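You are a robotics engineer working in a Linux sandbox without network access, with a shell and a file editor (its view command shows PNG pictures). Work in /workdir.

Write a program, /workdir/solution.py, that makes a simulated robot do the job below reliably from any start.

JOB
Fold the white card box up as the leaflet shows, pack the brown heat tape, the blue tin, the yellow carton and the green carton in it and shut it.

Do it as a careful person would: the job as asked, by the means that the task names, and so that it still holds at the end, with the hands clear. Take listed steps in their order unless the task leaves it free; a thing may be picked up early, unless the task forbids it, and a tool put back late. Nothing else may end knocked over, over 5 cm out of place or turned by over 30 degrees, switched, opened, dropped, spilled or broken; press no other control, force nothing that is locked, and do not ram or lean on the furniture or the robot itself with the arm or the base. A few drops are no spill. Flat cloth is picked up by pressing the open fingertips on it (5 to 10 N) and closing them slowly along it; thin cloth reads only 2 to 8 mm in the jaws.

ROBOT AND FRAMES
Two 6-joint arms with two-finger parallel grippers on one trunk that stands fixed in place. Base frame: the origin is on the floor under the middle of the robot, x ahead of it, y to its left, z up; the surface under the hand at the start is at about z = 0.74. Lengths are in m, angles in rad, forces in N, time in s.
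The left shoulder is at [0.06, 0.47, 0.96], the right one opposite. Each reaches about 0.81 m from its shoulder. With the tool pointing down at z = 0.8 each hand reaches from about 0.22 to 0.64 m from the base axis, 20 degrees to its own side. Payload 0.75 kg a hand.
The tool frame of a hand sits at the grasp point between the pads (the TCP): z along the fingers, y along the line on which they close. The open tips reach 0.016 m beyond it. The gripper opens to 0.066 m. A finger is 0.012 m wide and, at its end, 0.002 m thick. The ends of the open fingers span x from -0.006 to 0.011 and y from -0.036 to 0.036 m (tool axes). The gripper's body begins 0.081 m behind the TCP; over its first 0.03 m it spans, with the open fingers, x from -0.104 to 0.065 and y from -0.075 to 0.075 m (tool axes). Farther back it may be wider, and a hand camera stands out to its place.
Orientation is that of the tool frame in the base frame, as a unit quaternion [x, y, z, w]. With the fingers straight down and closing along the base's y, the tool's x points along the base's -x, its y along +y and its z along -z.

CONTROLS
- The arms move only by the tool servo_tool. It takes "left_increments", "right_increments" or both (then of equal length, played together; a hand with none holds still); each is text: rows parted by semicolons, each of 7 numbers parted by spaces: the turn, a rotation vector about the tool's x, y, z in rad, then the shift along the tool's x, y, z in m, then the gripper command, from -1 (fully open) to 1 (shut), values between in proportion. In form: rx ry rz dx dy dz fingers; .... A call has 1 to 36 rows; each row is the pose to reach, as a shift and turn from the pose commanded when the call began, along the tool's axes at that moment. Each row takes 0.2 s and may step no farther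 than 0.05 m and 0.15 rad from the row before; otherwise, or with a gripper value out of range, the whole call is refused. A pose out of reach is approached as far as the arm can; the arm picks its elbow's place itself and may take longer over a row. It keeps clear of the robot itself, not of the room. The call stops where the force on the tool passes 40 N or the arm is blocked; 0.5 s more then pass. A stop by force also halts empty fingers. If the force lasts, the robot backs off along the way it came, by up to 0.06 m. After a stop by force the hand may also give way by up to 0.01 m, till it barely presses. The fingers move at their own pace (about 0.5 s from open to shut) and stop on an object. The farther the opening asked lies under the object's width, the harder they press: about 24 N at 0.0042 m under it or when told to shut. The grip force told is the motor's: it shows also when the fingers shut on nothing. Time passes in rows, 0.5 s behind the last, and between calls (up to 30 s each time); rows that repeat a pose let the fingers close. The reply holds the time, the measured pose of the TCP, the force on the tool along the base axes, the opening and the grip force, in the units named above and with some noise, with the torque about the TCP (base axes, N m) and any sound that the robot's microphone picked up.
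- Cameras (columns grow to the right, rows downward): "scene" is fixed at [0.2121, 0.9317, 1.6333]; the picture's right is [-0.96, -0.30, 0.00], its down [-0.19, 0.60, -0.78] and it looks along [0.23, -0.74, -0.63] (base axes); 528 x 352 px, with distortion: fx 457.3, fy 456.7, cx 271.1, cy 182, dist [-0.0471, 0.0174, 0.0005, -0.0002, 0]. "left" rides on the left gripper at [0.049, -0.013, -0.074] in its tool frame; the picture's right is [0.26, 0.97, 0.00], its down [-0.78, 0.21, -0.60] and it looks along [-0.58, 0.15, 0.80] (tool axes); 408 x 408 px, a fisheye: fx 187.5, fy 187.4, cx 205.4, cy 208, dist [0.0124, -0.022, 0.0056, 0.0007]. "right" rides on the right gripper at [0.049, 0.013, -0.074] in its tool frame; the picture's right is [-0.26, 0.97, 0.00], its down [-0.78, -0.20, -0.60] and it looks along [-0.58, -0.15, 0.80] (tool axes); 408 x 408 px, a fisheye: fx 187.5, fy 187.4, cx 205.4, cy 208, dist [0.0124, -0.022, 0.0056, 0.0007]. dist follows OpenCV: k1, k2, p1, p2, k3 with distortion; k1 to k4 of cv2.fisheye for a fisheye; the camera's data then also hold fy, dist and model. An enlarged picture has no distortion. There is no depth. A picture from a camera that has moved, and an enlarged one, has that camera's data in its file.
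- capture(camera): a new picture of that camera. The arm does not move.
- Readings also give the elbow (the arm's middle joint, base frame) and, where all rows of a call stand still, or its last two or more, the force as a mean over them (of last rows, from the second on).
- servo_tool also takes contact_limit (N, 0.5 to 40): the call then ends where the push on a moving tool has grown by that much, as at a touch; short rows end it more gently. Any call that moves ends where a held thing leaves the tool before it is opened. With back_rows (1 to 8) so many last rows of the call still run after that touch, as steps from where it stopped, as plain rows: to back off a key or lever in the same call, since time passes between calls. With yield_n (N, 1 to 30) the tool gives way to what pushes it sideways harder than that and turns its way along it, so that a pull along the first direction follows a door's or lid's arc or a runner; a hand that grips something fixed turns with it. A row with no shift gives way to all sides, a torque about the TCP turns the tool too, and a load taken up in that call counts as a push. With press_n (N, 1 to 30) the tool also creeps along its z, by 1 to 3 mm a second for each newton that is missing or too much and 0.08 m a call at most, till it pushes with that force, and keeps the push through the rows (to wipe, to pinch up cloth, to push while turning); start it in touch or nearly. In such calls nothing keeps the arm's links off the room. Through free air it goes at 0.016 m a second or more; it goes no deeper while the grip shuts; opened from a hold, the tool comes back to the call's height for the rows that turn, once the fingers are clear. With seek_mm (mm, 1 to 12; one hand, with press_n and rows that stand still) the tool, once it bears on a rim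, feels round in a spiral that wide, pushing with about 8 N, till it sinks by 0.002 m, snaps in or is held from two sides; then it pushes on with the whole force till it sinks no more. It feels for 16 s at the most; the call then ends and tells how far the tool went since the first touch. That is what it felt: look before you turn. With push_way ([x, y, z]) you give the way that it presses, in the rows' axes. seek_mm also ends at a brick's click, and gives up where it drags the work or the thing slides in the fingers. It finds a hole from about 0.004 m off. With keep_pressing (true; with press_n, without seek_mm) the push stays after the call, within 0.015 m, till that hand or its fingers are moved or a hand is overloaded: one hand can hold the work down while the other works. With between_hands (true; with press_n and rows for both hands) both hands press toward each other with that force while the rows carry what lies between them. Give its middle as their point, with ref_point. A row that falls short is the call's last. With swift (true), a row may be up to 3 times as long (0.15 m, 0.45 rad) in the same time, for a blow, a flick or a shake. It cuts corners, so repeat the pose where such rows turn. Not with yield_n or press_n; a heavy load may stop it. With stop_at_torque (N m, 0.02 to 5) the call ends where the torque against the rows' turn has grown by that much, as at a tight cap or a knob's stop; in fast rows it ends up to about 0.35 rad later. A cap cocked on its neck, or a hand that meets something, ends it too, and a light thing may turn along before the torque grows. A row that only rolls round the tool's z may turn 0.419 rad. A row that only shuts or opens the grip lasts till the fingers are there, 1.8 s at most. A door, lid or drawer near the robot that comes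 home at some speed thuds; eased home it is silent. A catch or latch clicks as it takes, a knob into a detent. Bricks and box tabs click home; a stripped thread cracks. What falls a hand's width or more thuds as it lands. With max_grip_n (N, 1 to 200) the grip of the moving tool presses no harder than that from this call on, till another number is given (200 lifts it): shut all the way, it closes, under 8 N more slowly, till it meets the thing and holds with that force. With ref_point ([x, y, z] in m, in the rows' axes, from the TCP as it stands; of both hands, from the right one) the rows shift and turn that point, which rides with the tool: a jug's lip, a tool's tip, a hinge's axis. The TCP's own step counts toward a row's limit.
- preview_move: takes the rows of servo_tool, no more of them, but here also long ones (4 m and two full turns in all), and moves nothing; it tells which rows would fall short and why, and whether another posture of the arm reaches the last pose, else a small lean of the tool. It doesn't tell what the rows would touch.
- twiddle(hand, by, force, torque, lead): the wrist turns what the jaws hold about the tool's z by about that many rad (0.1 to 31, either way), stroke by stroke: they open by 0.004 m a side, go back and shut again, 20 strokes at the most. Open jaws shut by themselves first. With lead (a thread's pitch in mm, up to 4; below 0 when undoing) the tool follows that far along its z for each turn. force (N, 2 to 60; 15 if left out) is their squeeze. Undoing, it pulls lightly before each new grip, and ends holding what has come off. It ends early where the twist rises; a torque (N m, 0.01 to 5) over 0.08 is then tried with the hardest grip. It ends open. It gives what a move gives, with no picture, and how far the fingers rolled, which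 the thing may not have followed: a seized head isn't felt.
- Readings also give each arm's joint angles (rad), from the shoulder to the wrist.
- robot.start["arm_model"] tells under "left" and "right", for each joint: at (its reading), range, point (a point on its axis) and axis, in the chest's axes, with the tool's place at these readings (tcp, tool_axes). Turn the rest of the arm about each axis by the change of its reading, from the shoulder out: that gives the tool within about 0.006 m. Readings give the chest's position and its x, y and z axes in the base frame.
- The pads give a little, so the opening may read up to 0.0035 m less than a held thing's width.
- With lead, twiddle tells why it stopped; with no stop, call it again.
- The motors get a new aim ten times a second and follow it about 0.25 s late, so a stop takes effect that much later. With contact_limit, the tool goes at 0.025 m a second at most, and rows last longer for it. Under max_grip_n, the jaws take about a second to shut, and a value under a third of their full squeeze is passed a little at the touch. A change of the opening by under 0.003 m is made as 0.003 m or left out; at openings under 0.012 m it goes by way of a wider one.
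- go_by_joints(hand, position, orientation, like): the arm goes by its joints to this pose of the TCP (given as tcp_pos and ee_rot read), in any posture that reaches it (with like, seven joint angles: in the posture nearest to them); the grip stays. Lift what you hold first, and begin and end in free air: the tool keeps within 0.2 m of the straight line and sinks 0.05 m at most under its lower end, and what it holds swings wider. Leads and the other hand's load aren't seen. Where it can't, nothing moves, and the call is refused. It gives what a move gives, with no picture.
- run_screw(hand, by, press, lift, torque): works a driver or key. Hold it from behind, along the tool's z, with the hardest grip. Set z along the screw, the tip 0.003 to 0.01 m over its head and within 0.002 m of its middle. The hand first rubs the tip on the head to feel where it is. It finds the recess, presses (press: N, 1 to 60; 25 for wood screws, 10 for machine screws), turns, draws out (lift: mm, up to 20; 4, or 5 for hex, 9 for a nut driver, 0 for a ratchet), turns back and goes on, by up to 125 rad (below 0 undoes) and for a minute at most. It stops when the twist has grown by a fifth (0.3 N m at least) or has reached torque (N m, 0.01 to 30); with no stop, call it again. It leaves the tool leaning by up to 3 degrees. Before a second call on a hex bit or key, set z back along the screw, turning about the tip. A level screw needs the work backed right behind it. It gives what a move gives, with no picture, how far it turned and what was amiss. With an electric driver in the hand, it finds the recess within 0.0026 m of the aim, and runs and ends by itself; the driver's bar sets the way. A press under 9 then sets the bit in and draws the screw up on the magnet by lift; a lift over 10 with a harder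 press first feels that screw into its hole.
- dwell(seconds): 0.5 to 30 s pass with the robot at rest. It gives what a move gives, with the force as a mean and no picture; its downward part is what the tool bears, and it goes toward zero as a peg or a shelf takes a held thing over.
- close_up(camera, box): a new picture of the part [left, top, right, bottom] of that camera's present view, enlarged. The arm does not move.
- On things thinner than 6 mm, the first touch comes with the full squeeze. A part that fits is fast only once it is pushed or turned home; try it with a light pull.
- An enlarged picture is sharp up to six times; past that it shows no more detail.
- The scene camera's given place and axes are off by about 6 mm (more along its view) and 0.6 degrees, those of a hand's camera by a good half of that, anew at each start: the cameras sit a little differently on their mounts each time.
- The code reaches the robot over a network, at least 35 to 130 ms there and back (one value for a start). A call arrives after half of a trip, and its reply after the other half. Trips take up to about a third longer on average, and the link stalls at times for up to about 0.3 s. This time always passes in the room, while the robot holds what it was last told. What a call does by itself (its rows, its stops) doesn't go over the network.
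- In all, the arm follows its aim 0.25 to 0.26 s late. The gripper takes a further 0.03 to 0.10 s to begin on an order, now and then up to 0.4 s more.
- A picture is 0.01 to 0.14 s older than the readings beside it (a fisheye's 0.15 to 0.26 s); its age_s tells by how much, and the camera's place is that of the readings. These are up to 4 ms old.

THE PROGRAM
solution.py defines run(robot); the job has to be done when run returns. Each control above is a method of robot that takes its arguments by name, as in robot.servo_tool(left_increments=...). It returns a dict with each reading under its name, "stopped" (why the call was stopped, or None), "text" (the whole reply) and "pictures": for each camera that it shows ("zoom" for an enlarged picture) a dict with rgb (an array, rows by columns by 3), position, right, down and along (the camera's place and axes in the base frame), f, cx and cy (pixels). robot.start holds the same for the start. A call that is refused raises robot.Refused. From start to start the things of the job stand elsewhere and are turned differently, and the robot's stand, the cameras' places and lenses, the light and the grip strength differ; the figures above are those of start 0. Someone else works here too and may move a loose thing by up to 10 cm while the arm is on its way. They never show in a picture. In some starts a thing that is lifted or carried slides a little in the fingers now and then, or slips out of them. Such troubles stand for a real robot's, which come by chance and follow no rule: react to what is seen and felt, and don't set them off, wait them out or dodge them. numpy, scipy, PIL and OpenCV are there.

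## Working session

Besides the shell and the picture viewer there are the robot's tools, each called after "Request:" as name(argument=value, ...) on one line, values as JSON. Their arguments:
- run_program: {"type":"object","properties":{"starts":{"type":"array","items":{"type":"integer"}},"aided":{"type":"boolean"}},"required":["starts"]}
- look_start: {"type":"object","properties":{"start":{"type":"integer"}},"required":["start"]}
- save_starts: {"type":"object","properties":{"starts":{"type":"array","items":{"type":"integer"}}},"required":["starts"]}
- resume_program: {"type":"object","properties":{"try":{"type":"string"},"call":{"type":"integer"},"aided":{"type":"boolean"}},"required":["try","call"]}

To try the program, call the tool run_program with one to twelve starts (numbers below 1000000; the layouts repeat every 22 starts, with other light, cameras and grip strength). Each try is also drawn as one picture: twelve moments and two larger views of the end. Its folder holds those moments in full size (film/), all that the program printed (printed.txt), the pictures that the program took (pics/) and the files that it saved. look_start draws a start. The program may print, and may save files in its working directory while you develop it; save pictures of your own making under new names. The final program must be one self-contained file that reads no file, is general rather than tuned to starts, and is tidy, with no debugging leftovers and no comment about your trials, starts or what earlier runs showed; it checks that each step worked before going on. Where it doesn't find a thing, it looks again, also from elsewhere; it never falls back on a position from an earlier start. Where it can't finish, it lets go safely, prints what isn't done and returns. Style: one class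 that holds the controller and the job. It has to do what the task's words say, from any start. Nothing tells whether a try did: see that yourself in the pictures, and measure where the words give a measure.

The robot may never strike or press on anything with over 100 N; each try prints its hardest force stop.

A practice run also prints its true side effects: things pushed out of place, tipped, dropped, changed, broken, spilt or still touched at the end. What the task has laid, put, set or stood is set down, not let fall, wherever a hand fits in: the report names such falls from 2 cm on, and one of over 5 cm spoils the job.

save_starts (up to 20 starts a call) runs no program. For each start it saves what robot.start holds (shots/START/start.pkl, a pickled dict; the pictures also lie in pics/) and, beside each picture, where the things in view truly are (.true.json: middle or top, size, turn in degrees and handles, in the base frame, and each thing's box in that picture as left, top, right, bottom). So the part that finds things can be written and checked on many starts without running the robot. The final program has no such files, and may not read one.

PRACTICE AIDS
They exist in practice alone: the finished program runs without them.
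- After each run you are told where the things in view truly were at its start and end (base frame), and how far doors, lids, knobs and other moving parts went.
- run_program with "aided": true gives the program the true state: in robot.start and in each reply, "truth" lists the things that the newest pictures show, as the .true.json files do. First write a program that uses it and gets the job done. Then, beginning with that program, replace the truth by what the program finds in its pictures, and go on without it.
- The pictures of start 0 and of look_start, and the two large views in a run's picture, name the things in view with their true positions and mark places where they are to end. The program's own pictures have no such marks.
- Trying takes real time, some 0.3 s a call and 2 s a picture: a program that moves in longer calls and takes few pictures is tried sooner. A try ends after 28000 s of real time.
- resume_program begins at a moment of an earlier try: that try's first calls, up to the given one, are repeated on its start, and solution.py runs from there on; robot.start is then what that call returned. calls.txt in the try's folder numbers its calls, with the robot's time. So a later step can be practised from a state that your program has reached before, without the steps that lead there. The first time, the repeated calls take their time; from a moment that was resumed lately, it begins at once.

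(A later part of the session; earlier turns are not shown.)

```bash
cd /workdir && cat src/b_ctrl.py
```

```text
# ---------------------------------------------------------------- what is estimated from pictures

def make_state():
    """Slots of the estimated state, and the spread of each before anything is seen."""
    spreads = {'box': [0.5, 0.5, 0.2 * MM, 0.1 * DEG, 0.1 * DEG, 3], 'folds': [0.3 * DEG] * len(PANELS.names),
               'jitter': [0.3 * MM] * 3 + [0.08 * DEG] * 3}
    for hand in HANDS:
        spreads[hand] = [0.8 * DEG] * 3 + [1.8 * DEG] * 3 + [4 * MM] * 3 + [0.2 * DEG] * 3 + [2 * MM] * 2
        spreads[hand + ' mount'] = [3.5 * MM] * 3 + [0.35 * DEG] * 3
    ends = np.cumsum([len(s) for s in spreads.values()])
    slots = {name: np.arange(end - len(s), end) for (name, s), end in zip(spreads.items(), ends)}
    return slots, np.concatenate(list(spreads.values()))


SLOT, SPREAD = make_state()


def nudged(T, by):
    return pose(turn(by[3:]) @ T[:3, :3], T[:3, 3] + by[:3])


class Trouble(Exception):
    """Something that the job cannot get past."""


class Setback(Trouble):
    """Something after which the step can be tried again."""


class BoxPacker:
    def __init__(self, robot):
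        self.robot = robot
        start = robot.start
        chest = pose(Rotation.from_matrix(np.array(start['chest axes']).T).as_matrix(), start['chest position'])
        self.arm = {h: make_arm(start['arm_model'][h], chest) for h in HANDS}
        self.x, self.cov = np.zeros(len(SPREAD)), np.diag(SPREAD ** 2)
        self.q, self.opening, self.aim, self.plan, self.asked = {}, {}, {}, {}, {}
        self.sense, self.rested, self.trim, self.push, self.parking, self.parked = {}, {}, {}, {}, {}, {}
        self.white, self.items, self.heard = {}, make_items(), ''
        self.place, self.carrying, self.free_x = None, False, 0.56
        self.take(start)
        self.mount = {}
        for h in HANDS:
            self.start_from_rest(h)
            self.mount[h] = inv(self.aim[h]) @ make_view(start['pictures'][h]).told
            self.parking[h] = self.joints_for(h, pose(self.leaning(h, 0), (0.38, 0.04 + SIDE[h] * 0.37, TABLE_Z + 0.15)))

    # ------------------------------------------------------------ kinematics with the estimated errors

    def take(self, reply):
        """Keep a reply; the joint angles are refined with the steadier reading of the tool."""
        self.reply = self.listen(reply)
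        for h in HANDS:
            told = pose(Rotation.from_quat(reply[h + '_ee_rot']).as_matrix(), reply[h + '_tcp_pos'])
            self.q[h] = self.joints_near(h, told, np.array(reply[h + '_joint angles'])[JOINTS])
            self.opening[h] = max(reply[h + '_grip_width'], 0)

    def listen(self, reply):
        self.heard += ' '.join(re.findall(r'heard:(.*)', reply.get('text', '')))
        return reply

    def joints_near(self, hand, told, q):
        T, J, _ = forward(self.arm[hand], q)
        weight = np.array([1 / (0.2 * MM)] * 3 + [1 / (0.06 * DEG)] * 3) ** 2
        return q + np.linalg.solve(J.T @ (J * weight[:, None]) + np.eye(6) / (0.06 * DEG) ** 2, J.T @ (weight * gap(T, told)))

    def true_tool(self, hand, q, x=None):
        errors = (self.x if x is None else x)[SLOT[hand]]
        T, J, points = forward(self.arm[hand], q + errors[:6])
        T[:3, 3] += errors[6:9] + errors[12] * unit(points[2] - points[1]) + errors[13] * unit(points[4] - points[2])
        return about(np.array([0.35, 0, TABLE_Z]), errors[9:12], 1) @ T, J

    def tool(self, hand):
        return self.true_tool(hand, self.q[hand])[0]

    def solve(self, hand, target, q):
        """Joint angles near q that truly put the tool there, or None."""
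        low, high = self.arm[hand].limits.T + np.array([[0.025], [-0.025]])
        low[2] = 0.3
        for _ in range(30):
            T, J = self.true_tool(hand, q)
            miss = gap(T, target)
            if np.abs(miss).max() < 3e-5:
                return q
            step = J.T @ np.linalg.solve(J @ J.T + 1e-5 * np.eye(6), miss)
            q = np.clip(q + step / max(1, np.abs(step).max() / 0.3), low, high)
        return q if np.abs(miss).max() < 1e-3 else None

    # ------------------------------------------------------------ moving

    def route(self, hand, stops, speed, q=None):
        """Rows (joint angles, opening, push) through stops of (pose, opening, push); None if one is out of reach."""
        q = self.plan[hand] if q is None else q
        last, rows = (self.true_tool(hand, q)[0], self.asked[hand], self.push[hand]), []
        for stop in stops:
            g = gap(last[0], stop[0])
            n = int(np.ceil(max(np.linalg.norm(g[:3]) / (0.2 * speed), np.linalg.norm(g[3:]) / min(0.12, 1.2 * speed), 1e-3)))
            for t in np.arange(1, n + 1) / n:
                q = self.solve(hand, blend(last[0], stop[0], t), q)
                if q is None:
                    return None
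                rows.append((q, (1 - t) * last[1] + t * stop[1], (1 - t) * last[2] + t * stop[2]))
            last = stop
        return rows

    def move(self, speed=0.06, hold=0, grip=200, braced=False, **stops):
        """Lead each named hand through its stops: a pose, or (pose, opening), or (pose, opening, push in N).

        With braced, the other hand, which holds the box down, leans against the sideways part of the push."""
        routes = {}
        for h, path in stops.items():
            full, opening = [], self.asked[h]
            for stop in path if isinstance(path, list) else [path]:
                stop = stop if isinstance(stop, tuple) else (stop,)
                opening = stop[1] if len(stop) > 1 and stop[1] is not None else opening
                full.append((stop[0], opening, np.asarray(stop[2], float) if len(stop) > 2 else np.zeros(3)))
            routes[h] = self.route(h, full, speed)
            if routes[h] is None:
                raise Setback(f'the {h} hand cannot reach a place')
        if braced:
            other = OTHER[h]
            routes[other] = [(self.plan[other], self.asked[other], np.r_[-0.6 * push[:2], self.push[other][2]])
                             for _, _, push in routes[h]]
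        self.play(routes, hold, max_grip_n=grip)

    def play(self, routes, hold=0, **options):
        count = max(len(rows) for rows in routes.values())
        aims = {}
        for h, rows in routes.items():
            aims[h] = []
            for q, opening, push in rows + rows[-1:] * (count - len(rows)):
                bend = forward(self.arm[h], q)[1][:3].T @ push / STIFFNESS
                travel = q + bend / 4 - self.rested[h]
                moving = np.abs(travel) > 0.06 * DEG
                self.sense[h] = np.where(moving, np.sign(travel), self.sense[h])
                self.rested[h] = self.rested[h] + moving * travel
                lead = servo_lag(self.arm[h], q, self.sense[h]) + bend + self.trim[h]
                aims[h].append((forward(self.arm[h], q + lead)[0], opening))
            self.plan[h], self.asked[h], self.push[h] = rows[-1]
        steps, last = [], {h: self.aim[h] for h in aims}
        for k in range(count):
            sizes = [np.linalg.norm(gap(last[h], aims[h][k][0]).reshape(2, 3), axis=1) / (0.048, 0.145) for h in aims]
            n = max(1, int(np.ceil(np.max(sizes))))
            steps += [{h: (blend(last[h], aims[h][k][0], (i + 1) / n), aims[h][k][1]) for h in aims} for i in range(n)]
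            last = {h: aims[h][k][0] for h in aims}
        steps += steps[-1:] * hold
        while steps:
            text, part = {}, steps[:36]
            for h in part[0]:
                rows = [(inv(self.aim[h]) @ step[h][0], 1 - 2 * np.clip(step[h][1] / JAW_MAX, 0, 1)) for step in part]
                text[h + '_increments'] = '; '.join(' '.join('%.6f' % v for v in (*rotvec(D), *D[:3, 3], grip)) for D, grip in rows)
                self.aim[h] = part[-1][h][0]
            self.take(self.robot.servo_tool(**text, **options))
            self.after_call(aims)
            why, steps = self.reply['stopped'], steps[36:]
            short = re.search(r'row (\d+).*short by', self.reply['text'])
            if why and 'left the tool' in why and not self.carrying:
                idle = {h: (self.aim[h], self.asked[h]) for h in HANDS}
                steps = [{**idle, **step} for step in part[int(re.search(r'row (\d+)', why)[1]) - 1:] + steps]
                self.aim = {h: forward(self.arm[h], self.q[h])[0] for h in HANDS}
                steps.insert(0, {h: (blend(self.aim[h], T, 0.5), opening) for h, (T, opening) in steps[0].items()})
            elif why or short:
                aim = {**self.aim, **{h: T for h, (T, _) in part[int(short[1]) - 1].items()}} if not why else {}
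                for h in HANDS:
                    self.start_from_rest(h)
                self.aim.update(aim)
                raise Setback(why or 'a move fell short')

    def start_from_rest(self, hand):
        self.aim[hand] = forward(self.arm[hand], self.q[hand])[0]
        self.plan[hand], self.rested[hand], self.asked[hand] = self.q[hand], self.q[hand], self.opening[hand]
        self.sense[hand], self.trim[hand], self.push[hand] = np.zeros(6), np.zeros(6), np.zeros(3)

    def after_call(self, aims):
        pass

    def joints_for(self, hand, target):
        """The joint angles for a pose with the elbow up and the wrist bent the usual way, or None."""
        wrist = apply(target, -0.2 * Z) - self.arm[hand].point[1]
        waist = self.arm[hand].at[0] + np.sign(self.arm[hand].axis[0, 2]) * wrap(
            np.arctan2(wrist[1], wrist[0]) - np.arctan2(*(self.arm[hand].point[4] - self.arm[hand].point[1])[1::-1]))
        for swing, roll in ((0, 0), (0, 2), (0, -2), (1.3, 0), (-1.3, 0), (1.3, -2), (-1.3, 2), (2.3, -2), (-2.3, 2)):
            q = self.solve(hand, target, np.array([waist, 0.5, 1.4, swing, 1.0, roll]))
            if q is not None and q[4] > 0:
                return q
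        return None

    def travel(self, hand, stops, hold=0):
        """Swing a hand through free air by its joints, through stops of (pose, opening)."""
        q, opening, rows, self.trim[hand] = self.plan[hand], self.asked[hand], [], np.zeros(6)
        for target, width in stops:
            end = self.joints_for(hand, target)
            if end is None:
                raise Setback(f'the {hand} hand cannot reach a place')
            shifted = np.linalg.norm(gap(self.true_tool(hand, q)[0], target)[:3])
            n = int(np.ceil(max(shifted / 0.04, np.abs(end - q).max() / 0.12, 1e-3)))
            rows += [(q + t * (end - q), opening + t * (width - opening), np.zeros(3)) for t in np.arange(1, n + 1) / n]
            q, opening = end, width
        self.play({hand: rows}, hold, max_grip_n=200)

    def miss(self, hand):
        """Shift from where the fingertips are planned to be to where they are."""
        return apply(self.tool(hand), TIP) - apply(self.true_tool(hand, self.plan[hand])[0], TIP)

    def follow(self, hand, stops, **options):
        """Lead a hand against a load, and learn on the way what its joints lack of the plan."""
        for k in range(0, len(stops), 3):
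            self.move(hold=1, **options, **{hand: stops[k:k + 3]})
            self.trim[hand] += 0.8 * np.clip(self.plan[hand] - self.q[hand], -1.5 * DEG, 1.5 * DEG)
            self.note('follow', hand)

    def settle(self, *hands, within=0.8 * MM, tries=2, **options):
        """In free air: learn what the joints still lack of the plan, and make it up."""
        for _ in range(tries):
            off = [h for h in hands if np.linalg.norm(self.miss(h)) > within]
            if not off:
                return
            for h in off:
                lack = self.plan[h] - self.q[h]
                sense = np.where(np.abs(lack) > 0.06 * DEG, np.sign(lack), self.sense[h])
                self.trim[h] += np.clip(lack, -DEG, DEG)
                self.sense[h] = sense
            self.play({h: [(self.plan[h], self.asked[h], self.push[h])] for h in off}, hold=1, **options)

    def jaws(self, hold=1, **openings):
        self.play({h: [(self.plan[h], opening, self.push[h])] for h, opening in openings.items()}, hold)

    # ------------------------------------------------------------ seeing

    def box(self, x=None):
        b = (self.x if x is None else x)[SLOT['box']]
        return pose(turn(Z * b[5]) @ turn((b[3], b[4], 0)), (b[0], b[1], TABLE_Z + CARD / 2 + b[2]))

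    def frames(self):
        return panel_frames(self.box(), self.x[SLOT['folds']])

    def fold(self, name):
        """A crease's angle in degrees."""
        return self.x[SLOT['folds'][PANELS.index[name]]] / DEG

    def loosen(self, slots, spread):
        self.cov[slots, slots] += np.square(spread)

    def forget(self, slots, value, spread):
        slots = np.atleast_1d(slots)
        self.cov[slots, :] = self.cov[:, slots] = 0
        self.x[slots], self.cov[slots, slots] = value, np.square(spread)

    def expect(self, name, angle, spread):
        self.forget(SLOT['folds'][PANELS.index[name]], angle * DEG, spread * DEG)

    def camera(self, view, x=None):
        x = self.x if x is None else x
        mount = nudged(self.mount[view.hand], x[SLOT[view.hand + ' mount']])
        return nudged(self.true_tool(view.hand, view.q, x)[0], x[SLOT['jitter']]) @ mount

    def slopes(self, function, slots):
        """How a pose that depends on the state shifts and turns with these slots."""
        T, slopes = function(self.x), np.zeros((6, len(self.x)))
        for i in slots:
            x = self.x.copy()
            x[i] += 1e-5
            slopes[:, i] = gap(T, function(x)) / 1e-5
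        return slopes

    def picture(self, hand):
        return self.prepare(hand, self.listen(self.robot.capture(camera=hand))['pictures'][hand])

    def prepare(self, hand, picture):
        self.forget(SLOT['jitter'], 0, SPREAD[SLOT['jitter']])
        view = make_view(picture)
        view.hand, view.q = hand, self.joints_near(hand, view.told @ inv(self.mount[hand]), self.q[hand])
        logs = cv2.GaussianBlur(np.log(view.rgb.astype(np.float32) + 6), (0, 0), 0.8)
        view.tint = logs[..., :2] - logs[..., 1:]
        view.card = cv2.GaussianBlur(np.log(view.rgb[..., 2].astype(np.float32) + 15), (0, 0), 0.7)
        view.mask = self.hand_mask(view, self.camera(view))
        view.free = (view.mask == 0) & shows(view, np.indices(view.mask.shape)[::-1].transpose(1, 2, 0))
        return view

    def refine(self, measure, rounds):
        """Fold a picture into the state. measure(cov) gives offsets in pixels, their slopes and their weights."""
        prior, information, cov = self.x.copy(), np.linalg.inv(self.cov), self.cov
        for k in range(rounds):
            offsets, J, weights, reach = measure(cov, k)
            step = np.zeros(len(prior))
            for _ in range(4):
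                scale = np.maximum(reach / 4, 0.5)
                w = weights / (1 + ((offsets - J @ step) / scale) ** 2) / (1.5 * scale) ** 2
                H = information + J.T @ (J * w[:, None])
                step = np.linalg.solve(H, J.T @ (w * offsets) + information @ (prior - self.x))
            self.x = self.x + step
            cov = 0.3 * cov + 0.7 * np.linalg.inv(H)
        self.cov = np.linalg.inv(H)
        return offsets - J @ step, weights

    def fit_fingers(self, hand, view):
        """Find where the hand's camera sits from the outline of its own fingertips."""
        slots = SLOT[hand + ' mount']
        points, directions = finger_rims(self.opening[hand])
        dark = cv2.GaussianBlur(-view.rgb.mean(2).astype(np.float32), (0, 0), 0.8)

        def measure(cov, k):
            mount = nudged(self.mount[hand], self.x[slots])
            pixels, G = project_with_slope(view, mount, points)
            t = np.einsum('nij,nj->ni', G, directions)
            normals = t[:, ::-1] * (1, -1) / np.linalg.norm(t, axis=1)[:, None]
            reach = np.full(len(points), (36, 24, 16, 10, 6, 4, 3)[k])
            offsets, depth = find_falls(dark, pixels, normals, reach, 12)
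            g = np.einsum('ni,nij->nj', normals, G)
            J = np.zeros((len(points), len(self.x)))
            J[:, slots] = np.c_[-g, np.cross(g, points - mount[:3, 3])]
            return offsets, J, (depth > 0) * 1.0, reach

        rest, used = self.refine(measure, 7)
        return np.mean((np.abs(rest) < 1) & (used > 0))

    def hand_mask(self, view, camera):
        """Where the fingers and the other dark parts of the robot cover the picture."""
        mask = cv2.morphologyEx((view.rgb.max(2) < 60).astype(np.uint8), cv2.MORPH_OPEN, np.ones((9, 9)))
        for hand in HANDS:
            tool = self.true_tool(hand, view.q if hand == view.hand else self.q[hand])[0]
            for side in (1, -1):
                rings = apply(tool, finger_corners(side, self.opening[hand])).reshape(4, 4, 3)
                for a, b in zip(rings, rings[1:]):
                    for t in np.linspace(0, 0.75, 4):
                        corners = np.r_[a + t * (b - a), a + (t + 0.25) * (b - a)]
                        if apply(inv(camera), corners)[:, 2].min() > 0:
                            pixels = np.clip(project(view, camera, corners), -2000, 2000).astype(np.int32)
                            cv2.fillConvexPoly(mask, cv2.convexHull(pixels), 1)
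        return cv2.dilate(mask, np.ones((7, 7))).astype(np.float32)

    def rim_pixels(self, view, camera, frames, only=None):
        """The outlines that the picture should show, each with its normal and that normal's slope in space."""
        points, along, outward, panel, faint = seen_rims(frames, camera[:3, 3], only)
        pixels, G = project_with_slope(view, camera, points)
        t = np.einsum('nij,nj->ni', G, along)
        normals = unit(t[:, ::-1] * (1, -1))
        normals *= np.sign((normals * np.einsum('nij,nj->ni', G, outward)).sum(1))[:, None]
        keep = shows(view, pixels)
        if keep.any():
            keep &= sample(view.mask, pixels) == 0
        weight = np.minimum(1, np.linalg.norm(t, axis=1) * 4 * MM / 3) * np.where(faint, 0.4, 1)
        rims = dict(points=points, pixels=pixels, normals=normals, panel=panel, faint=faint, weight=weight,
                    slope=np.einsum('ni,nij->nj', normals, G))
        return SimpleNamespace(**{name: values[keep] for name, values in rims.items()})

    def search_box(self, view, within):
        """The pose on the table, this near to the last known one, where the box's outline fits the picture best."""
        camera, cell, half, last = self.camera(view), 3 * MM, 105, self.x[SLOT['box']]
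        centre = np.r_[camera[:2, 3], TABLE_Z]
        grid, pixels, free = plan_view(view, camera, centre, 150, cell)
        slope = np.stack(np.gradient(sample(view.card, pixels))[::-1], -1) * free[..., None]
        slope = cv2.GaussianBlur(slope / (np.linalg.norm(slope, axis=-1, keepdims=True) + 0.04), (0, 0), 1.4)
        near, found = np.linalg.norm(grid[..., :2] - last[:2], axis=-1) < within, []
        turned = min(5 * within, 66 * DEG)
        for yaw in last[5] + np.arange(-turned, turned, 2 * DEG):
            box = pose(turn(Z * yaw), centre + CARD / 2 * Z)
            points, _, outward, _, faint = seen_rims(panel_frames(box, self.x[SLOT['folds']]), camera[:3, 3])
            flat, beyond = (cast(p[~faint], camera[:3, 3], TABLE_Z) for p in (points, points + MM * outward))
            cells = np.clip(np.round((flat - centre[:2]) / cell).astype(int) + half, 0, 2 * half)
            kernel = np.zeros((2 * half + 1, 2 * half + 1, 2))
            np.add.at(kernel, (cells[:, 1], cells[:, 0]), unit(flat - beyond))
            score, where = best_match(slope, kernel, near)
            found.append((score, pose(box[:3, :3], grid[where] + CARD / 2 * Z)))
        return max(found, key=lambda f: f[0])[1]

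    def fit_box(self, view, only=None, guess=None, rounds=8):
        """Fit the box's outlines to a picture, starting from a guessed pose; gives the share of them that was found."""
        own = np.r_[SLOT[view.hand], SLOT[view.hand + ' mount'], SLOT['jitter']]
        eye_slopes = self.slopes(lambda x: self.camera(view, x), own)
        box_slopes = self.slopes(self.box, SLOT['box'])
        first_camera = self.camera(view)

        def measure(cov, k):
            camera, frames = self.camera(view), self.frames()
            rims = view.rims = self.rim_pixels(view, camera, frames, only)
            if not len(rims.points):
                return np.zeros(0), np.zeros((0, len(self.x))), np.zeros(0), np.zeros(0)
            g = rims.slope
            J = np.c_[-g, np.cross(g, rims.points - camera[:3, 3])] @ eye_slopes
            J -= np.c_[-g, np.cross(g, rims.points - frames[0, :3, 3])] @ box_slopes
            hinges = np.einsum('nij,nj->ni', frames[:, :3, :3], PANELS.axis)
            pivots = np.einsum('nij,nj->ni', frames[:, :3, :3], PANELS.pivot) + frames[:, :3, 3]
            levers = np.cross(hinges, rims.points[:, None] - pivots)
            J[:, SLOT['folds']] = (levers * g[:, None]).sum(2) * PANELS.moved_by[rims.panel]
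            if guess is not None and k < 3:
                aimed = project(view, first_camera, apply(guess @ inv(frames[0]), rims.points))
                return ((aimed - rims.pixels) * rims.normals).sum(1), J, rims.weight * 10, np.full(len(J), 600)
            reach = np.clip(2.5 * np.sqrt(((J @ cov) * J).sum(1)), 2, 25)
            if guess is not None:
                reach = np.maximum(reach, 14 * 0.7 ** (k - 3))
            offsets, depth = find_falls(view.card, rims.pixels, rims.normals, reach, 0.08, rims.faint)
            found = rims.pixels + rims.normals * offsets[:, None]
            return offsets, J, rims.weight * ((depth > 0) & shows(view, found) & (sample(view.mask, found) == 0)), reach

        rest, used = self.refine(measure, rounds + 4 * (guess is not None))
        view.hit = (np.abs(rest) < 1) & (used > 0)
        return view.hit @ view.rims.weight / (view.rims.weight.sum() + 3)

    def scan_folds(self, view, creases, shapes, within, reach):
        """Take for some creases those of the given angles at which the picture best shows the panels that hang on them."""
        slots, camera, folds = SLOT['folds'][creases], self.camera(view), self.x[SLOT['folds']].copy()
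        moved = PANELS.moved_by[:, creases[0]] > 0
        white = np.clip(1.5 - np.abs(view.tint - self.white[view.hand]).max(2) / 0.12, -1, 1)
        white *= view.free * (1 - silhouette(view, camera, self.frames(), ~moved))
        odd = (shapes - self.x[slots]) / np.sqrt(self.cov[slots, slots])
        likely = (np.abs(odd) < within).all(1)
        shapes, scores = shapes[likely], -2 * np.log1p(odd[likely] ** 2).sum(1)
        for k, folds[creases] in enumerate(shapes):
            frames = panel_frames(self.box(), folds)
            rims = self.rim_pixels(view, camera, frames, moved)
            scores[k] += 0.01 * (white * silhouette(view, camera, frames, moved)).sum()
            if len(rims.points):
                offsets, depth = find_falls(view.card, rims.pixels, rims.normals, reach, 0.06, rims.faint)
                scores[k] += rims.weight @ (np.minimum(depth / 0.2, 1) * np.exp(-(offsets / (0.6 * reach)) ** 2) - 0.3)
        self.forget(slots, shapes[scores.argmax()], 2.5 * DEG)

    def look(self, hand, slid=3 * MM):
        """Take a picture and learn from it where the box is now, and the angles that are in doubt."""
        view, before = self.picture(hand), (self.x.copy(), self.cov.copy())
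        for far, least in ((slid, 0.45), (45 * MM, 0.6))[:1 + (0 < slid < 30 * MM)]:
            if self.locate(view, far) > least:
                return view
            self.x, self.cov = before[0].copy(), before[1].copy()
        raise Setback('the box is not where it was')

    def locate(self, view, slid):
        """Fit the box to a picture after it may have slid so far; gives the share of its outlines that was found."""
        self.loosen(SLOT['box'][[0, 1, 5]], min(slid, 0.1) * np.array([1, 1, 8]))
        doubtful = self.doubtful()
        if slid > 30 * MM:
            guess = self.search_box(view, slid)
            self.x[SLOT['box'][[0, 1, 5]]] = *guess[:2, 3], rotvec(guess)[2]
            self.fit_box(view, PANELS.moved_by @ doubtful == 0, guess)
        rough = self.x.copy(), self.cov.copy()
        if doubtful.any():
            self.fit_box(view, PANELS.moved_by @ doubtful == 0)
            if doubtful[PANELS.index['front']]:
                self.scan_folds(view, [PANELS.index[name] for name in FRONT], FRONT_SHAPES, 2.5, 5)
            for i in np.flatnonzero(self.doubtful()):
                self.scan_folds(view, [i], np.arange(-60, 130, 1.5)[:, None] * DEG, 6, 2.5)
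            angles, (self.x, self.cov) = self.x[SLOT['folds'][doubtful]], rough
            self.forget(SLOT['folds'][doubtful], angles, 2.5 * DEG)
        return self.fit_box(view)

    def doubtful(self):
        return np.diag(self.cov)[SLOT['folds']] > (3.5 * DEG) ** 2

    def learn_white(self, view):
        """The tint that the card has in this camera."""
        u, v = np.meshgrid(np.linspace(-0.07, 0.07, 15), np.linspace(-0.22, 0.05, 28))
        pixels = project(view, self.camera(view), apply(self.box(), np.c_[u.ravel(), v.ravel(), 0 * u.ravel()]))
        self.white[view.hand] = np.median(sample(view.tint, pixels)[shows(view, pixels) & (sample(view.mask, pixels) == 0)], 0)

    def see_item(self, view, item, centre, span):
        """The pose of a thing that lies level with this point and near it, and how well its colour fills its outline."""
        camera = self.camera(view)
        colour = np.clip(item.colour(*(view.tint - self.white[view.hand]).transpose(2, 0, 1)) / 0.05, -1, 1).astype(np.float32)
        place, top = shift(centre), centre[2] + ITEM_HEIGHT
        for cell, span, turns in ((3 * MM, span, np.arange(0, 180, 15)), (MM, 12 * MM, np.arange(-90, 90, 6)),
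                                  (0.6 * MM, 3 * MM, np.arange(-6, 7, 1.5))):
            half = int(0.06 / cell)
            grid, pixels, free = plan_view(view, camera, np.r_[place[:2, 3], top], int(span / cell) + half, cell)
            image, found = np.where(free & (grid[..., 0] > TABLE_NEAR), sample(colour, pixels), -0.7 if cell > 2 * MM else 0), []
            for angle in [0] if item.round else turns * DEG:
                turned = place @ pose(turn(Z * angle))
                corners = np.r_[item_corners(item, turned), item_corners(item, turned, ITEM_HEIGHT)]
                cells = (cast(corners, camera[:3, 3], top) - place[:2, 3]) / cell + half
                inside = np.zeros((2 * half + 1,) * 2, np.uint8)
                cv2.fillConvexPoly(inside, cv2.convexHull(np.round(16 * cells).astype(np.int32)), 1, shift=4)
                around = cv2.dilate(inside, np.ones((2 * int(7 * MM / cell) + 1,) * 2)) - inside
                kernel = -1.0 * around / around.sum()
                if item.hole:
                    hole = cv2.circle(np.zeros_like(inside), (half, half), round(item.hole / 2 / cell), 1, -1)
                    cv2.circle(inside, (half, half), round((item.hole + 6 * MM) / 2 / cell), 0, -1)
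                    kernel = 0.7 * kernel - 0.5 * hole / hole.sum()
                kernel += inside / inside.sum()
                score, where = best_match(image, kernel)
                found.append((score, pose(turned[:3, :3], grid[where] - ITEM_HEIGHT * Z), kernel))
            _, place, kernel = max(found, key=lambda f: f[0])
        return place, best_match(np.maximum(image, 0), kernel)[0]
```

```bash
cd /workdir && cat src/a_base.py
```

```text
import re
import time
from types import SimpleNamespace

import cv2
import numpy as np
from scipy.spatial.transform import Rotation

MM, DEG = 1e-3, np.pi / 180
X, Y, Z = np.eye(3)
HANDS = ('left', 'right')
OTHER = {'left': 'right', 'right': 'left'}
SIDE = {'left': 1, 'right': -1}
TABLE_Z, TABLE_NEAR = 0.74, 0.3
ANYWHERE = 1.0


# ---------------------------------------------------------------- poses

def unit(v):
    v = np.asarray(v, float)
    return v / np.linalg.norm(v, axis=-1, keepdims=True)


def turn(vector):
    return cv2.Rodrigues(np.asarray(vector, float))[0]


def rotvec(T):
    return Rotation.from_matrix(T[:3, :3]).as_rotvec()


def pose(R=None, p=(0, 0, 0)):
    T = np.eye(4)
    if R is not None:
        T[:3, :3] = R
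    T[:3, 3] = p
    return T


def shift(v):
    return pose(None, v)


def inv(T):
    return pose(T[:3, :3].T, -T[:3, :3].T @ T[:3, 3])


def apply(T, points):
    return np.asarray(points, float) @ T[:3, :3].T + T[:3, 3]


def about(point, axis, angle):
    R = turn(np.asarray(axis, float) * angle)
    return pose(R, point - R @ point)


def gap(A, B):
    """Shift and turn that lead from pose A to pose B."""
    return np.r_[B[:3, 3] - A[:3, 3], rotvec(B @ inv(A))]


def blend(A, B, t):
    g = t * gap(A, B)
    return pose(turn(g[3:]) @ A[:3, :3], A[:3, 3] + g[:3])


def axes(z, x):
    """Tool axes with the fingers along z and the camera's side of the hand towards x."""
    z = unit(z)
    x = unit(x - z * np.dot(x, z))
    return np.c_[x, np.cross(z, x), z]


def wrap(angle):
    return (angle + np.pi) % (2 * np.pi) - np.pi


# ---------------------------------------------------------------- arms

JOINTS = [0, 1, 3, 4, 5, 6]
STIFFNESS = np.array([48, 200, 205, 20, 37, 14.0])
JAW_MAX, WRIST_REACH = 66 * MM, 0.598
TIP = np.array([3.6, 0, 16]) * MM


def make_arm(model, chest):
    at, limits, point, axis = (np.array(model[key], float)[JOINTS] for key in ('at', 'range', 'point', 'axis'))
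    tool = pose(Rotation.from_matrix(np.array(model['tool_axes']).T).as_matrix(), model['tcp'])
    return SimpleNamespace(at=at, limits=limits, point=apply(chest, point), tool=chest @ tool,
                           axis=np.array([unit(chest[:3, :3] @ a) for a in axis]))


def forward(arm, q):
    """Tool pose, Jacobian and the joints' places at these joint angles."""
    T, directions, points = np.eye(4), [], []
    for point, axis, angle in zip(arm.point, arm.axis, q - arm.at):
        directions.append(T[:3, :3] @ axis)
        points.append(T[:3, :3] @ point + T[:3, 3])
        T = T @ about(point, axis, angle)
    T, directions, points = T @ arm.tool, np.array(directions), np.array(points)
    return T, np.vstack([np.cross(directions, T[:3, 3] - points).T, directions.T]), points


def in_reach(arm, tool):
    """Whether the wrist gets there with the elbow short of straight and the shoulder short of its stop."""
    wrist = apply(tool, -0.2 * Z) - arm.point[1]
    span = np.linalg.norm(wrist)
    return span < WRIST_REACH - 5 * MM and np.arcsin(wrist[2] / span) + np.arccos((span + 0.0036 / span) / 0.612) > 13.5 * DEG


def servo_lag(arm, q, sense):
    """How far each joint's aim has to lead it, against sag and against friction in the given sense."""
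    T, _, points = forward(arm, q)
    out = np.array([np.cos(q[0]) * X + np.sin(q[0]) * np.cross(arm.axis[0], X)])[0]
    levers = (np.array([points[2], points[3], points[4], T[:3, 3]]) - points[1]) @ out
    load = levers @ (6.4, 4.4, 5.9, 3.2)
    sag = np.array([0, 0.73 - 0.16 * load, 0.08, 0, 0, 0])
    return (sag + sense * np.array([0.26, 0.26 + 0.06 * load, 0.38, 0.12, 0.12, 0.25])) * DEG


def finger_corners(side, opening):
    """Corners of one finger in the tool's axes."""
    rings = ((16, -1.3, 8.5, 0, 2), (-36, -19.3, 19.4, 4.9, 24), (-50, -30, 30, 6, 27), (-81, -22, 22, 6, 27))
    return np.array([(x * MM, side * (opening / 2 + y * MM), z * MM)
                     for z, *edge in rings for x in edge[:2] for y in edge[2:]])


def finger_points(opening, sides=(1, -1)):
    """Points along the edges of the fingers' wedges, in the tool's axes."""
    rings = np.array([finger_corners(side, opening).reshape(4, 4, 3) for side in sides])
    t = np.linspace(0, 1, 27)[:, None, None, None]
    return (rings[:, 0] + t * (rings[:, 1] - rings[:, 0])).reshape(-1, 3)


def make_hand_body():
    """Points that fill the gripper's rail, its two camera housings and its palm, in the tool's axes."""
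    blocks = (((-30, 30), (-75, 75), (-110, -81)), ((-106, -55), (-22, 22), (-135, -84)),
              ((30, 65), (-25, 25), (-100, -66)), ((-40, 40), (-40, 40), (-200, -110)), ((-30, 30), (-55, 55), (-81, -45)))
    grids = [np.meshgrid(*[np.linspace(a, b, (b - a) // 16 + 2) for a, b in block]) for block in blocks]
    return np.concatenate([np.reshape(grid, (3, -1)).T for grid in grids]) * MM


HAND_BODY = make_hand_body()


def finger_rims(opening):
    """Points on the fingertips' outline as the hand's camera sees it, with the direction of each."""
    points, directions = [], []
    for s in (1, -1):
        near, far = (np.array([x * MM, s * opening / 2, 16 * MM]) for x in (8.5, -1.3))
        for start, way, first, last, sense in ((near + s * 2 * MM * Y, (0.21, s * 0.42, -1), 2, 26, s),
                                               (far, (-0.346, s * 0.095, -1), 2, 40, -s), (near, -X, 1.5, 8.3, -s)):
            points += [start + np.array(way) * t * MM for t in np.linspace(first, last, 14)]
            directions += [sense * unit(way)] * 14
    return np.array(points), np.array(directions)


# ---------------------------------------------------------------- cameras

def make_view(picture):
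    rgb = np.asarray(picture['rgb'])
    frame = Rotation.from_matrix(np.c_[picture['right'], picture['down'], picture['along']]).as_matrix()
    return SimpleNamespace(rgb=rgb, size=np.array(rgb.shape[1::-1]), told=pose(frame, picture['position']),
                           f=np.array([picture['f'], picture.get('fy', picture['f'])]),
                           centre=np.array([picture['cx'], picture['cy']]),
                           dist=np.asarray(picture.get('dist', np.zeros(5)), float),
                           fisheye=picture.get('model') == 'fisheye')


def project(view, camera, points):
    P = apply(inv(camera), points)
    k, xy = view.dist, P[..., :2]
    if view.fisheye:
        r = np.maximum(np.linalg.norm(xy, axis=-1, keepdims=True), 1e-9)
        a = np.arctan2(r, P[..., 2:])
        b = np.minimum(a, 1.4) ** 2
        xy = xy / r * a * (1 + b * (k[0] + b * (k[1] + b * (k[2] + b * k[3]))))
    else:
        xy = xy / np.maximum(P[..., 2:], 1e-3)
        r2 = np.minimum((xy ** 2).sum(-1, keepdims=True), 1.5)
        xy = xy * (1 + r2 * (k[0] + r2 * (k[1] + r2 * k[4]))) + 2 * xy * (xy @ k[[3, 2]])[..., None] + r2 * k[[3, 2]]
    return xy * view.f + view.centre


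def project_with_slope(view, camera, points):
    pixels = project(view, camera, points)
    return pixels, np.stack([(project(view, camera, points + 1e-5 * e) - pixels) / 1e-5 for e in (X, Y, Z)], 2)


def shows(view, pixels, margin=3):
    inside = ((pixels > margin) & (pixels < view.size - 1 - margin)).all(-1)
    if view.fisheye:
        inside &= np.linalg.norm(pixels - view.centre, axis=-1) < 0.5 * view.size[0] + 10 - margin
    return inside


def sample(image, pixels):
    grid = pixels.reshape(len(pixels), -1, 2).astype(np.float32)
    values = cv2.remap(image, grid, None, cv2.INTER_LINEAR, borderMode=cv2.BORDER_REPLICATE)
    return values.reshape(pixels.shape[:-1] + image.shape[2:])


def plan_view(view, camera, centre, half, cell):
    """A level grid about a point, its pixels in the picture, and which of them are free to see."""
    steps = np.arange(-half, half + 1) * cell
    grid = centre + np.stack([*np.meshgrid(steps, steps), np.zeros((len(steps),) * 2)], -1)
    pixels = project(view, camera, grid)
    return grid, pixels, shows(view, pixels) & (sample(view.mask, pixels) == 0)


def cast(points, eye, height):
    """Where the rays from the eye through these points meet a level plane."""
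    return (eye + (points - eye) * (height - eye[2]) / np.minimum(points[:, 2:] - eye[2], -1e-3))[:, :2]


def best_match(image, kernel, allowed=True):
    """The greatest correlation with a kernel of odd size, and the allowed cell that it is centred on."""
    padded = cv2.copyMakeBorder(image.astype(np.float32), *[len(kernel) // 2] * 4, cv2.BORDER_CONSTANT)
    score = np.where(allowed, cv2.matchTemplate(padded, kernel.astype(np.float32), cv2.TM_CCORR), -np.inf)
    return score.max(), np.unravel_index(score.argmax(), score.shape)


def find_falls(image, pixels, normals, reach, least, either=False):
    """Along each normal: the offset in pixels of the likeliest fall in the image, and its depth (0 for none)."""
    most = np.ceil(np.max(reach)) + 2
    offsets = np.arange(-most, most + 0.1, 0.5)
    along = normals[:, ::-1] * (1, -1)
    profile = sum(sample(image, (pixels + k * along)[:, None] + normals[:, None] * offsets[:, None]) for k in (-1, 0, 1)) / 3
    fall, offsets = profile[:, :-4] - profile[:, 4:], offsets[3:-3]
    fall = np.where(np.reshape(either, (-1, 1)), np.abs(fall), fall)
    left, mid, right = fall[:, :-2], fall[:, 1:-1], fall[:, 2:]
    reach = np.reshape(reach, (-1, 1))
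    peak = (mid >= left) & (mid > right) & (mid > least) & (np.abs(offsets) <= reach)
    rows, best = np.arange(len(pixels)), (peak * np.minimum(mid, 4 * least) * np.exp(-(offsets / reach) ** 2)).argmax(1)
    a, b, c = left[rows, best], mid[rows, best], right[rows, best]
    return offsets[best] + 0.25 * np.clip((c - a) / np.maximum(2 * b - a - c, 1e-6), -1, 1), b * peak[rows, best]


# ---------------------------------------------------------------- the box

CARD = 2.8 * MM
SIDE_U, EAR_V = 81.6 * MM, 68.4 * MM
FRONT = ('front', 'top', 'inner')
LOCKED = (90, 79, 101)
FRONT_SHAPES = DEG * np.array([LOCKED] + [(front, top, bend - top) for front in range(0, 76, 3) for bend in range(0, 141, 3)
                                          for top in [np.clip(0.62 * (bend - 15), 2, 60)]])
FRONT_HOLD = dict(u=0, v=-0.05, lean=40, opening=25 * MM, force=15)
FINGER_SPOTS = np.array([(138, 30, 0), (138, 55, 0), (126, -190, 0), (126, -213, 0), (0, 172, 0)]) * MM


def blank_panels():
    """name: (parent, point on its crease, way out from the crease, outline), in mm on the flat blank.

    u runs across the blank, v from the lid to the front wall; a name that ends in + lies at positive u."""
    def both(half):
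        return half + [(-u, v) for u, v in reversed(half)]

    panels = {
        'base': (None, (0, 0), (0, 1), both([(81.6, -71.6), (81.6, 71.6)])),
        'front': ('base', (0, 71.6), (0, 1), both([(82.3, 71.6), (82.3, 109.7)])),
        'top': ('front', (0, 109.7), (0, 1), both([(78.2, 109.7), (78.2, 116.4)])),
        'inner': ('top', (0, 116.4), (0, 1), both([(78.2, 116.4), (75.2, 151.5)])),
        'back': ('base', (0, -71.6), (0, -1), both([(81.3, -109.7), (81.3, -71.6)])),
        'lid': ('back', (0, -109.7), (0, -1), both([(77.3, -242.6), (77.3, -109.7)])),
        'flap': ('lid', (0, -242.6), (0, -1), both([(60.3, -271.9), (71.8, -242.6)])),
    }
    half = {
        'side': ('base', (81.6, 0), (1, 0), [(81.6, -68.4), (118.6, -68.4), (118.6, 68.4), (81.6, 68.4)]),
        'front ear': ('side', (100, 68.4), (0, 1),
                      [(84.1, 68.4), (116.8, 68.4), (116.8, 96.6), (106.8, 116.4), (84.1, 116.4)]),
        'back ear': ('side', (100, -68.4), (0, -1),
                     [(84.1, -113.2), (106.8, -113.2), (116.8, -93.2), (116.8, -68.4), (84.1, -68.4)]),
        'wing': ('lid', (77.3, -176), (1, 0), [(77.3, -235), (106.6, -223.9), (106.6, -148), (101, -136.9),
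                                               (94.7, -127.7), (88.4, -120.6), (83, -116.9), (77.3, -115.8)]),
    }
    for name, (parent, point, way, outline) in half.items():
        for s, mark in ((1, '+'), (-1, '-')):
            panels[name + mark] = (parent + mark if parent == 'side' else parent, (s * point[0], point[1]),
                                   (s * way[0], way[1]), [(s * u, v) for u, v in outline[::s]])
    return panels


def make_panels():
    """The box as rigid panels on creases; its frame sits in the middle of the base's thickness."""
    drawn = blank_panels()
    names = list(drawn)
    P = SimpleNamespace(names=names, index={name: i for i, name in enumerate(names)})
    P.parent = [P.index.get(p[0]) for p in drawn.values()]
    P.pivot = np.array([[*p[1], 0] for p in drawn.values()]) * MM
    P.way = np.array([[*p[2], 0] for p in drawn.values()], float)
    P.axis = np.cross(P.way, Z)
    P.outline = [np.array(p[3]) * MM for p in drawn.values()]
    P.outward = [np.array([unit((b - a)[::-1] * (1, -1)) for a, b in zip(o, np.roll(o, -1, 0))]) for o in P.outline]
    rings = [np.concatenate([np.linspace(a, b, 6, endpoint=False) for a, b in zip(o, np.roll(o, -1, 0))]) for o in P.outline]
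    P.faces = [np.array([np.c_[ring, np.full(len(ring), w)] for w in (-CARD / 2, CARD / 2)]) for ring in rings]
    P.moved_by = np.zeros((len(names),) * 2)
    for i in range(1, len(names)):
        P.moved_by[i] = P.moved_by[P.parent[i]]
        P.moved_by[i, i] = 1
    return P


PANELS = make_panels()


def covers(i, points, grow=0.0):
    outward = PANELS.outward[i]
    return (points[:, :2] @ outward.T - (PANELS.outline[i] * outward).sum(1) < grow).all(1)


def make_rims():
    """Points along the panels' rims on the flat blank; those on a crease name the panel that turns about it."""
    lines = [(i, a, b) for i, o in enumerate(PANELS.outline) for a, b in zip(o, np.roll(o, -1, 0))]
    for u in (26.4, -62.6):
        slot = np.array([(u, 62.6), (u, 67.2), (u + 36.2, 67.2), (u + 36.2, 62.6)]) * MM
        lines += [(0, a, b) for a, b in zip(slot, np.roll(slot, -1, 0))]
        lines.append((PANELS.index['inner'], np.array([u + 33, 154.5]) * MM, np.array([u + 3, 154.5]) * MM))
    rims = []
    for i, a, b in lines:
        along, n = unit(b - a), max(1, int(np.linalg.norm(b - a) / (4 * MM)))
        for p in a + (b - a) * ((np.arange(n) + 0.5) / n)[:, None]:
            beyond = (p + 0.5 * MM * along[::-1] * (1, -1))[None]
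            across = [j for j in range(len(PANELS.names)) if j != i and covers(j, beyond)[0]]
            crease = 0 if not across else i if PANELS.parent[i] == across[0] else across[0]
            if not (0.15 < p[1] < 0.153 and 0.025 < abs(p[0]) < 0.064):
                rims.append([i, crease, *p, 0, *along, 0])
    rims = np.array(rims)
    return SimpleNamespace(panel=rims[:, 0].astype(int), crease=rims[:, 1].astype(int), at=rims[:, 2:5], along=rims[:, 5:])


RIMS = make_rims()


def panel_frames(box, folds):
    """For each panel, the map from the flat blank to where it is now."""
    frames = [box]
    for i in range(1, len(PANELS.names)):
        frames.append(frames[PANELS.parent[i]] @ about(PANELS.pivot[i], PANELS.axis[i], folds[i]))
    return np.array(frames)


def hidden_by_box(frames, eye, points, own=None, grow=0.5 * MM):
    hidden = np.zeros(len(points), bool)
    for i, frame in enumerate(frames):
        back = inv(frame)
        e, p = apply(back, eye), apply(back, points)
        for w in (-0.45 * CARD, 0.45 * CARD):
            t = (w - e[2]) / (p[:, 2] - e[2] + 1e-12)
            hidden |= (t > 0) & (t < 0.998) & covers(i, e + t[:, None] * (p - e), grow) & (own != i)
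    return hidden


def seen_rims(frames, eye, only=None):
    """The box's visible outlines: cut rims of the faces that look at the eye, and creases that turn away from it.

    Gives their places, directions along and outward, panels, and whether card lies against card there."""
    pivots = np.einsum('nij,nj->ni', frames[:, :3, :3], PANELS.pivot) + frames[:, :3, 3]
    heights = ((eye - pivots) * frames[:, :3, 2]).sum(1)
    turns_away = heights * heights[[0] + PANELS.parent[1:]] < 0
    pick = (RIMS.crease == 0) | (RIMS.crease == RIMS.panel) & turns_away[RIMS.panel]
    if only is not None:
        pick &= only[RIMS.panel]
    panel, cut = RIMS.panel[pick], RIMS.crease[pick] == 0
    R = frames[panel, :3, :3]
    points = np.einsum('nij,nj->ni', R, RIMS.at[pick]) + frames[panel, :3, 3]
    along = np.einsum('nij,nj->ni', R, RIMS.along[pick])
    rays, beyond = unit(points - eye), np.cross(along, R[:, :, 2])
    outward = unit(np.cross(along, rays))
    outward *= np.sign((outward * beyond).sum(1))[:, None]
    points = points + np.where(cut[:, None], np.sign(heights[panel])[:, None] * R[:, :, 2], outward) * CARD / 2
    seen = ~hidden_by_box(frames, eye, points + ~cut[:, None] * outward * 1.5 * MM, panel)
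    flutes = cut & ((rays * beyond).sum(1) < -0.25)
    seen &= ~cut | flutes | (np.abs((rays * R[:, :, 2]).sum(1)) > 0.04)
    faint = ~flutes & hidden_by_box(frames, eye, points + 2 * MM * outward + rays, panel)
    return points[seen], along[seen], outward[seen], panel[seen], faint[seen]


def silhouette(view, camera, frames, only):
    """Where these panels cover the picture."""
    image = np.zeros(view.rgb.shape[:2], np.uint8)
    for i in np.flatnonzero(only):
        pixels = project(view, camera, apply(frames[i], PANELS.faces[i]))
        for face in np.round(8 * np.clip(pixels, -2000, 2000)).astype(np.int32):
            cv2.fillPoly(image, [face], 1, shift=3)
    return image


def distance_to_box(frames, points):
    """How near the nearest of these points comes to the card."""
    least = np.inf
    for frame, outline, outward in zip(frames, PANELS.outline, PANELS.outward):
        p = apply(inv(frame), points)
        beside = np.maximum((p[:, :2] @ outward.T - (outline * outward).sum(1)).max(1), 0)
        least = min(least, np.hypot(beside, np.maximum(np.abs(p[:, 2]) - CARD / 2, 0)).min())
    return least


# ---------------------------------------------------------------- the things to pack

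ITEM_HEIGHT, CARRY, ITEM_GRIP = 16 * MM, 47 * MM, 18


def make_items():
    """Each with its outline (x along its length), its place in the box, and a test of its colour.

    The tests take log(red / green) and log(green / blue) against the white card and are positive on the thing."""
    def yellowish(r, g):
        return g - 0.62 - 3 * np.maximum(r - 0.2, 0)

    circle = np.array([(np.cos(a), np.sin(a)) for a in np.arange(20) * np.pi / 10])
    square = np.array([(1, 1), (-1, 1), (-1, -1), (1, -1)])
    listed = (('brown heat tape', circle, (47, 47), 30, (-30, 28), lambda r, g: np.min([2 * (r - 0.6 * g - 0.07), g, 0.5 - r], 0)),
              ('blue tin', circle, (45, 45), 0, (31, 29), lambda r, g: np.minimum(-r - 0.14, 0.02 - g)),
              ('yellow carton', square, (56, 34), 0, (-31, -30), lambda r, g: yellowish(r, g) / 3),
              ('green carton', square, (62, 38), 0, (31, -30), lambda r, g: np.minimum(-r - 0.08, g - 0.04)))
    return [SimpleNamespace(name=name, round=shape is circle, outline=shape * size * MM / 2, width=size[1] * MM,
                            hole=hole * MM, span=(hole + 6 if hole else 16) * MM,
                            slot=np.array(slot) * MM, colour=colour, pose=None)
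            for name, shape, size, hole, slot, colour in listed]


def item_corners(item, place, height=0.0):
    return apply(place, np.c_[item.outline, np.full(len(item.outline), height)])


def item_rim(item, place):
    corners = item_corners(item, place)
    return np.concatenate([t * corners + (1 - t) * np.roll(corners, 1, 0) for t in np.arange(0, 1, 1 if item.round else 0.2)])


def distance_to_item(item, points, place=None):
    p = apply(inv(item.pose if place is None else place), points)
    if item.round:
        beside = np.linalg.norm(p[:, :2], axis=1) - item.width / 2
    else:
        beside = (np.abs(p[:, :2]) - item.outline[0]).max(1)
    return np.maximum(beside, p[:, 2] - ITEM_HEIGHT).min()
```

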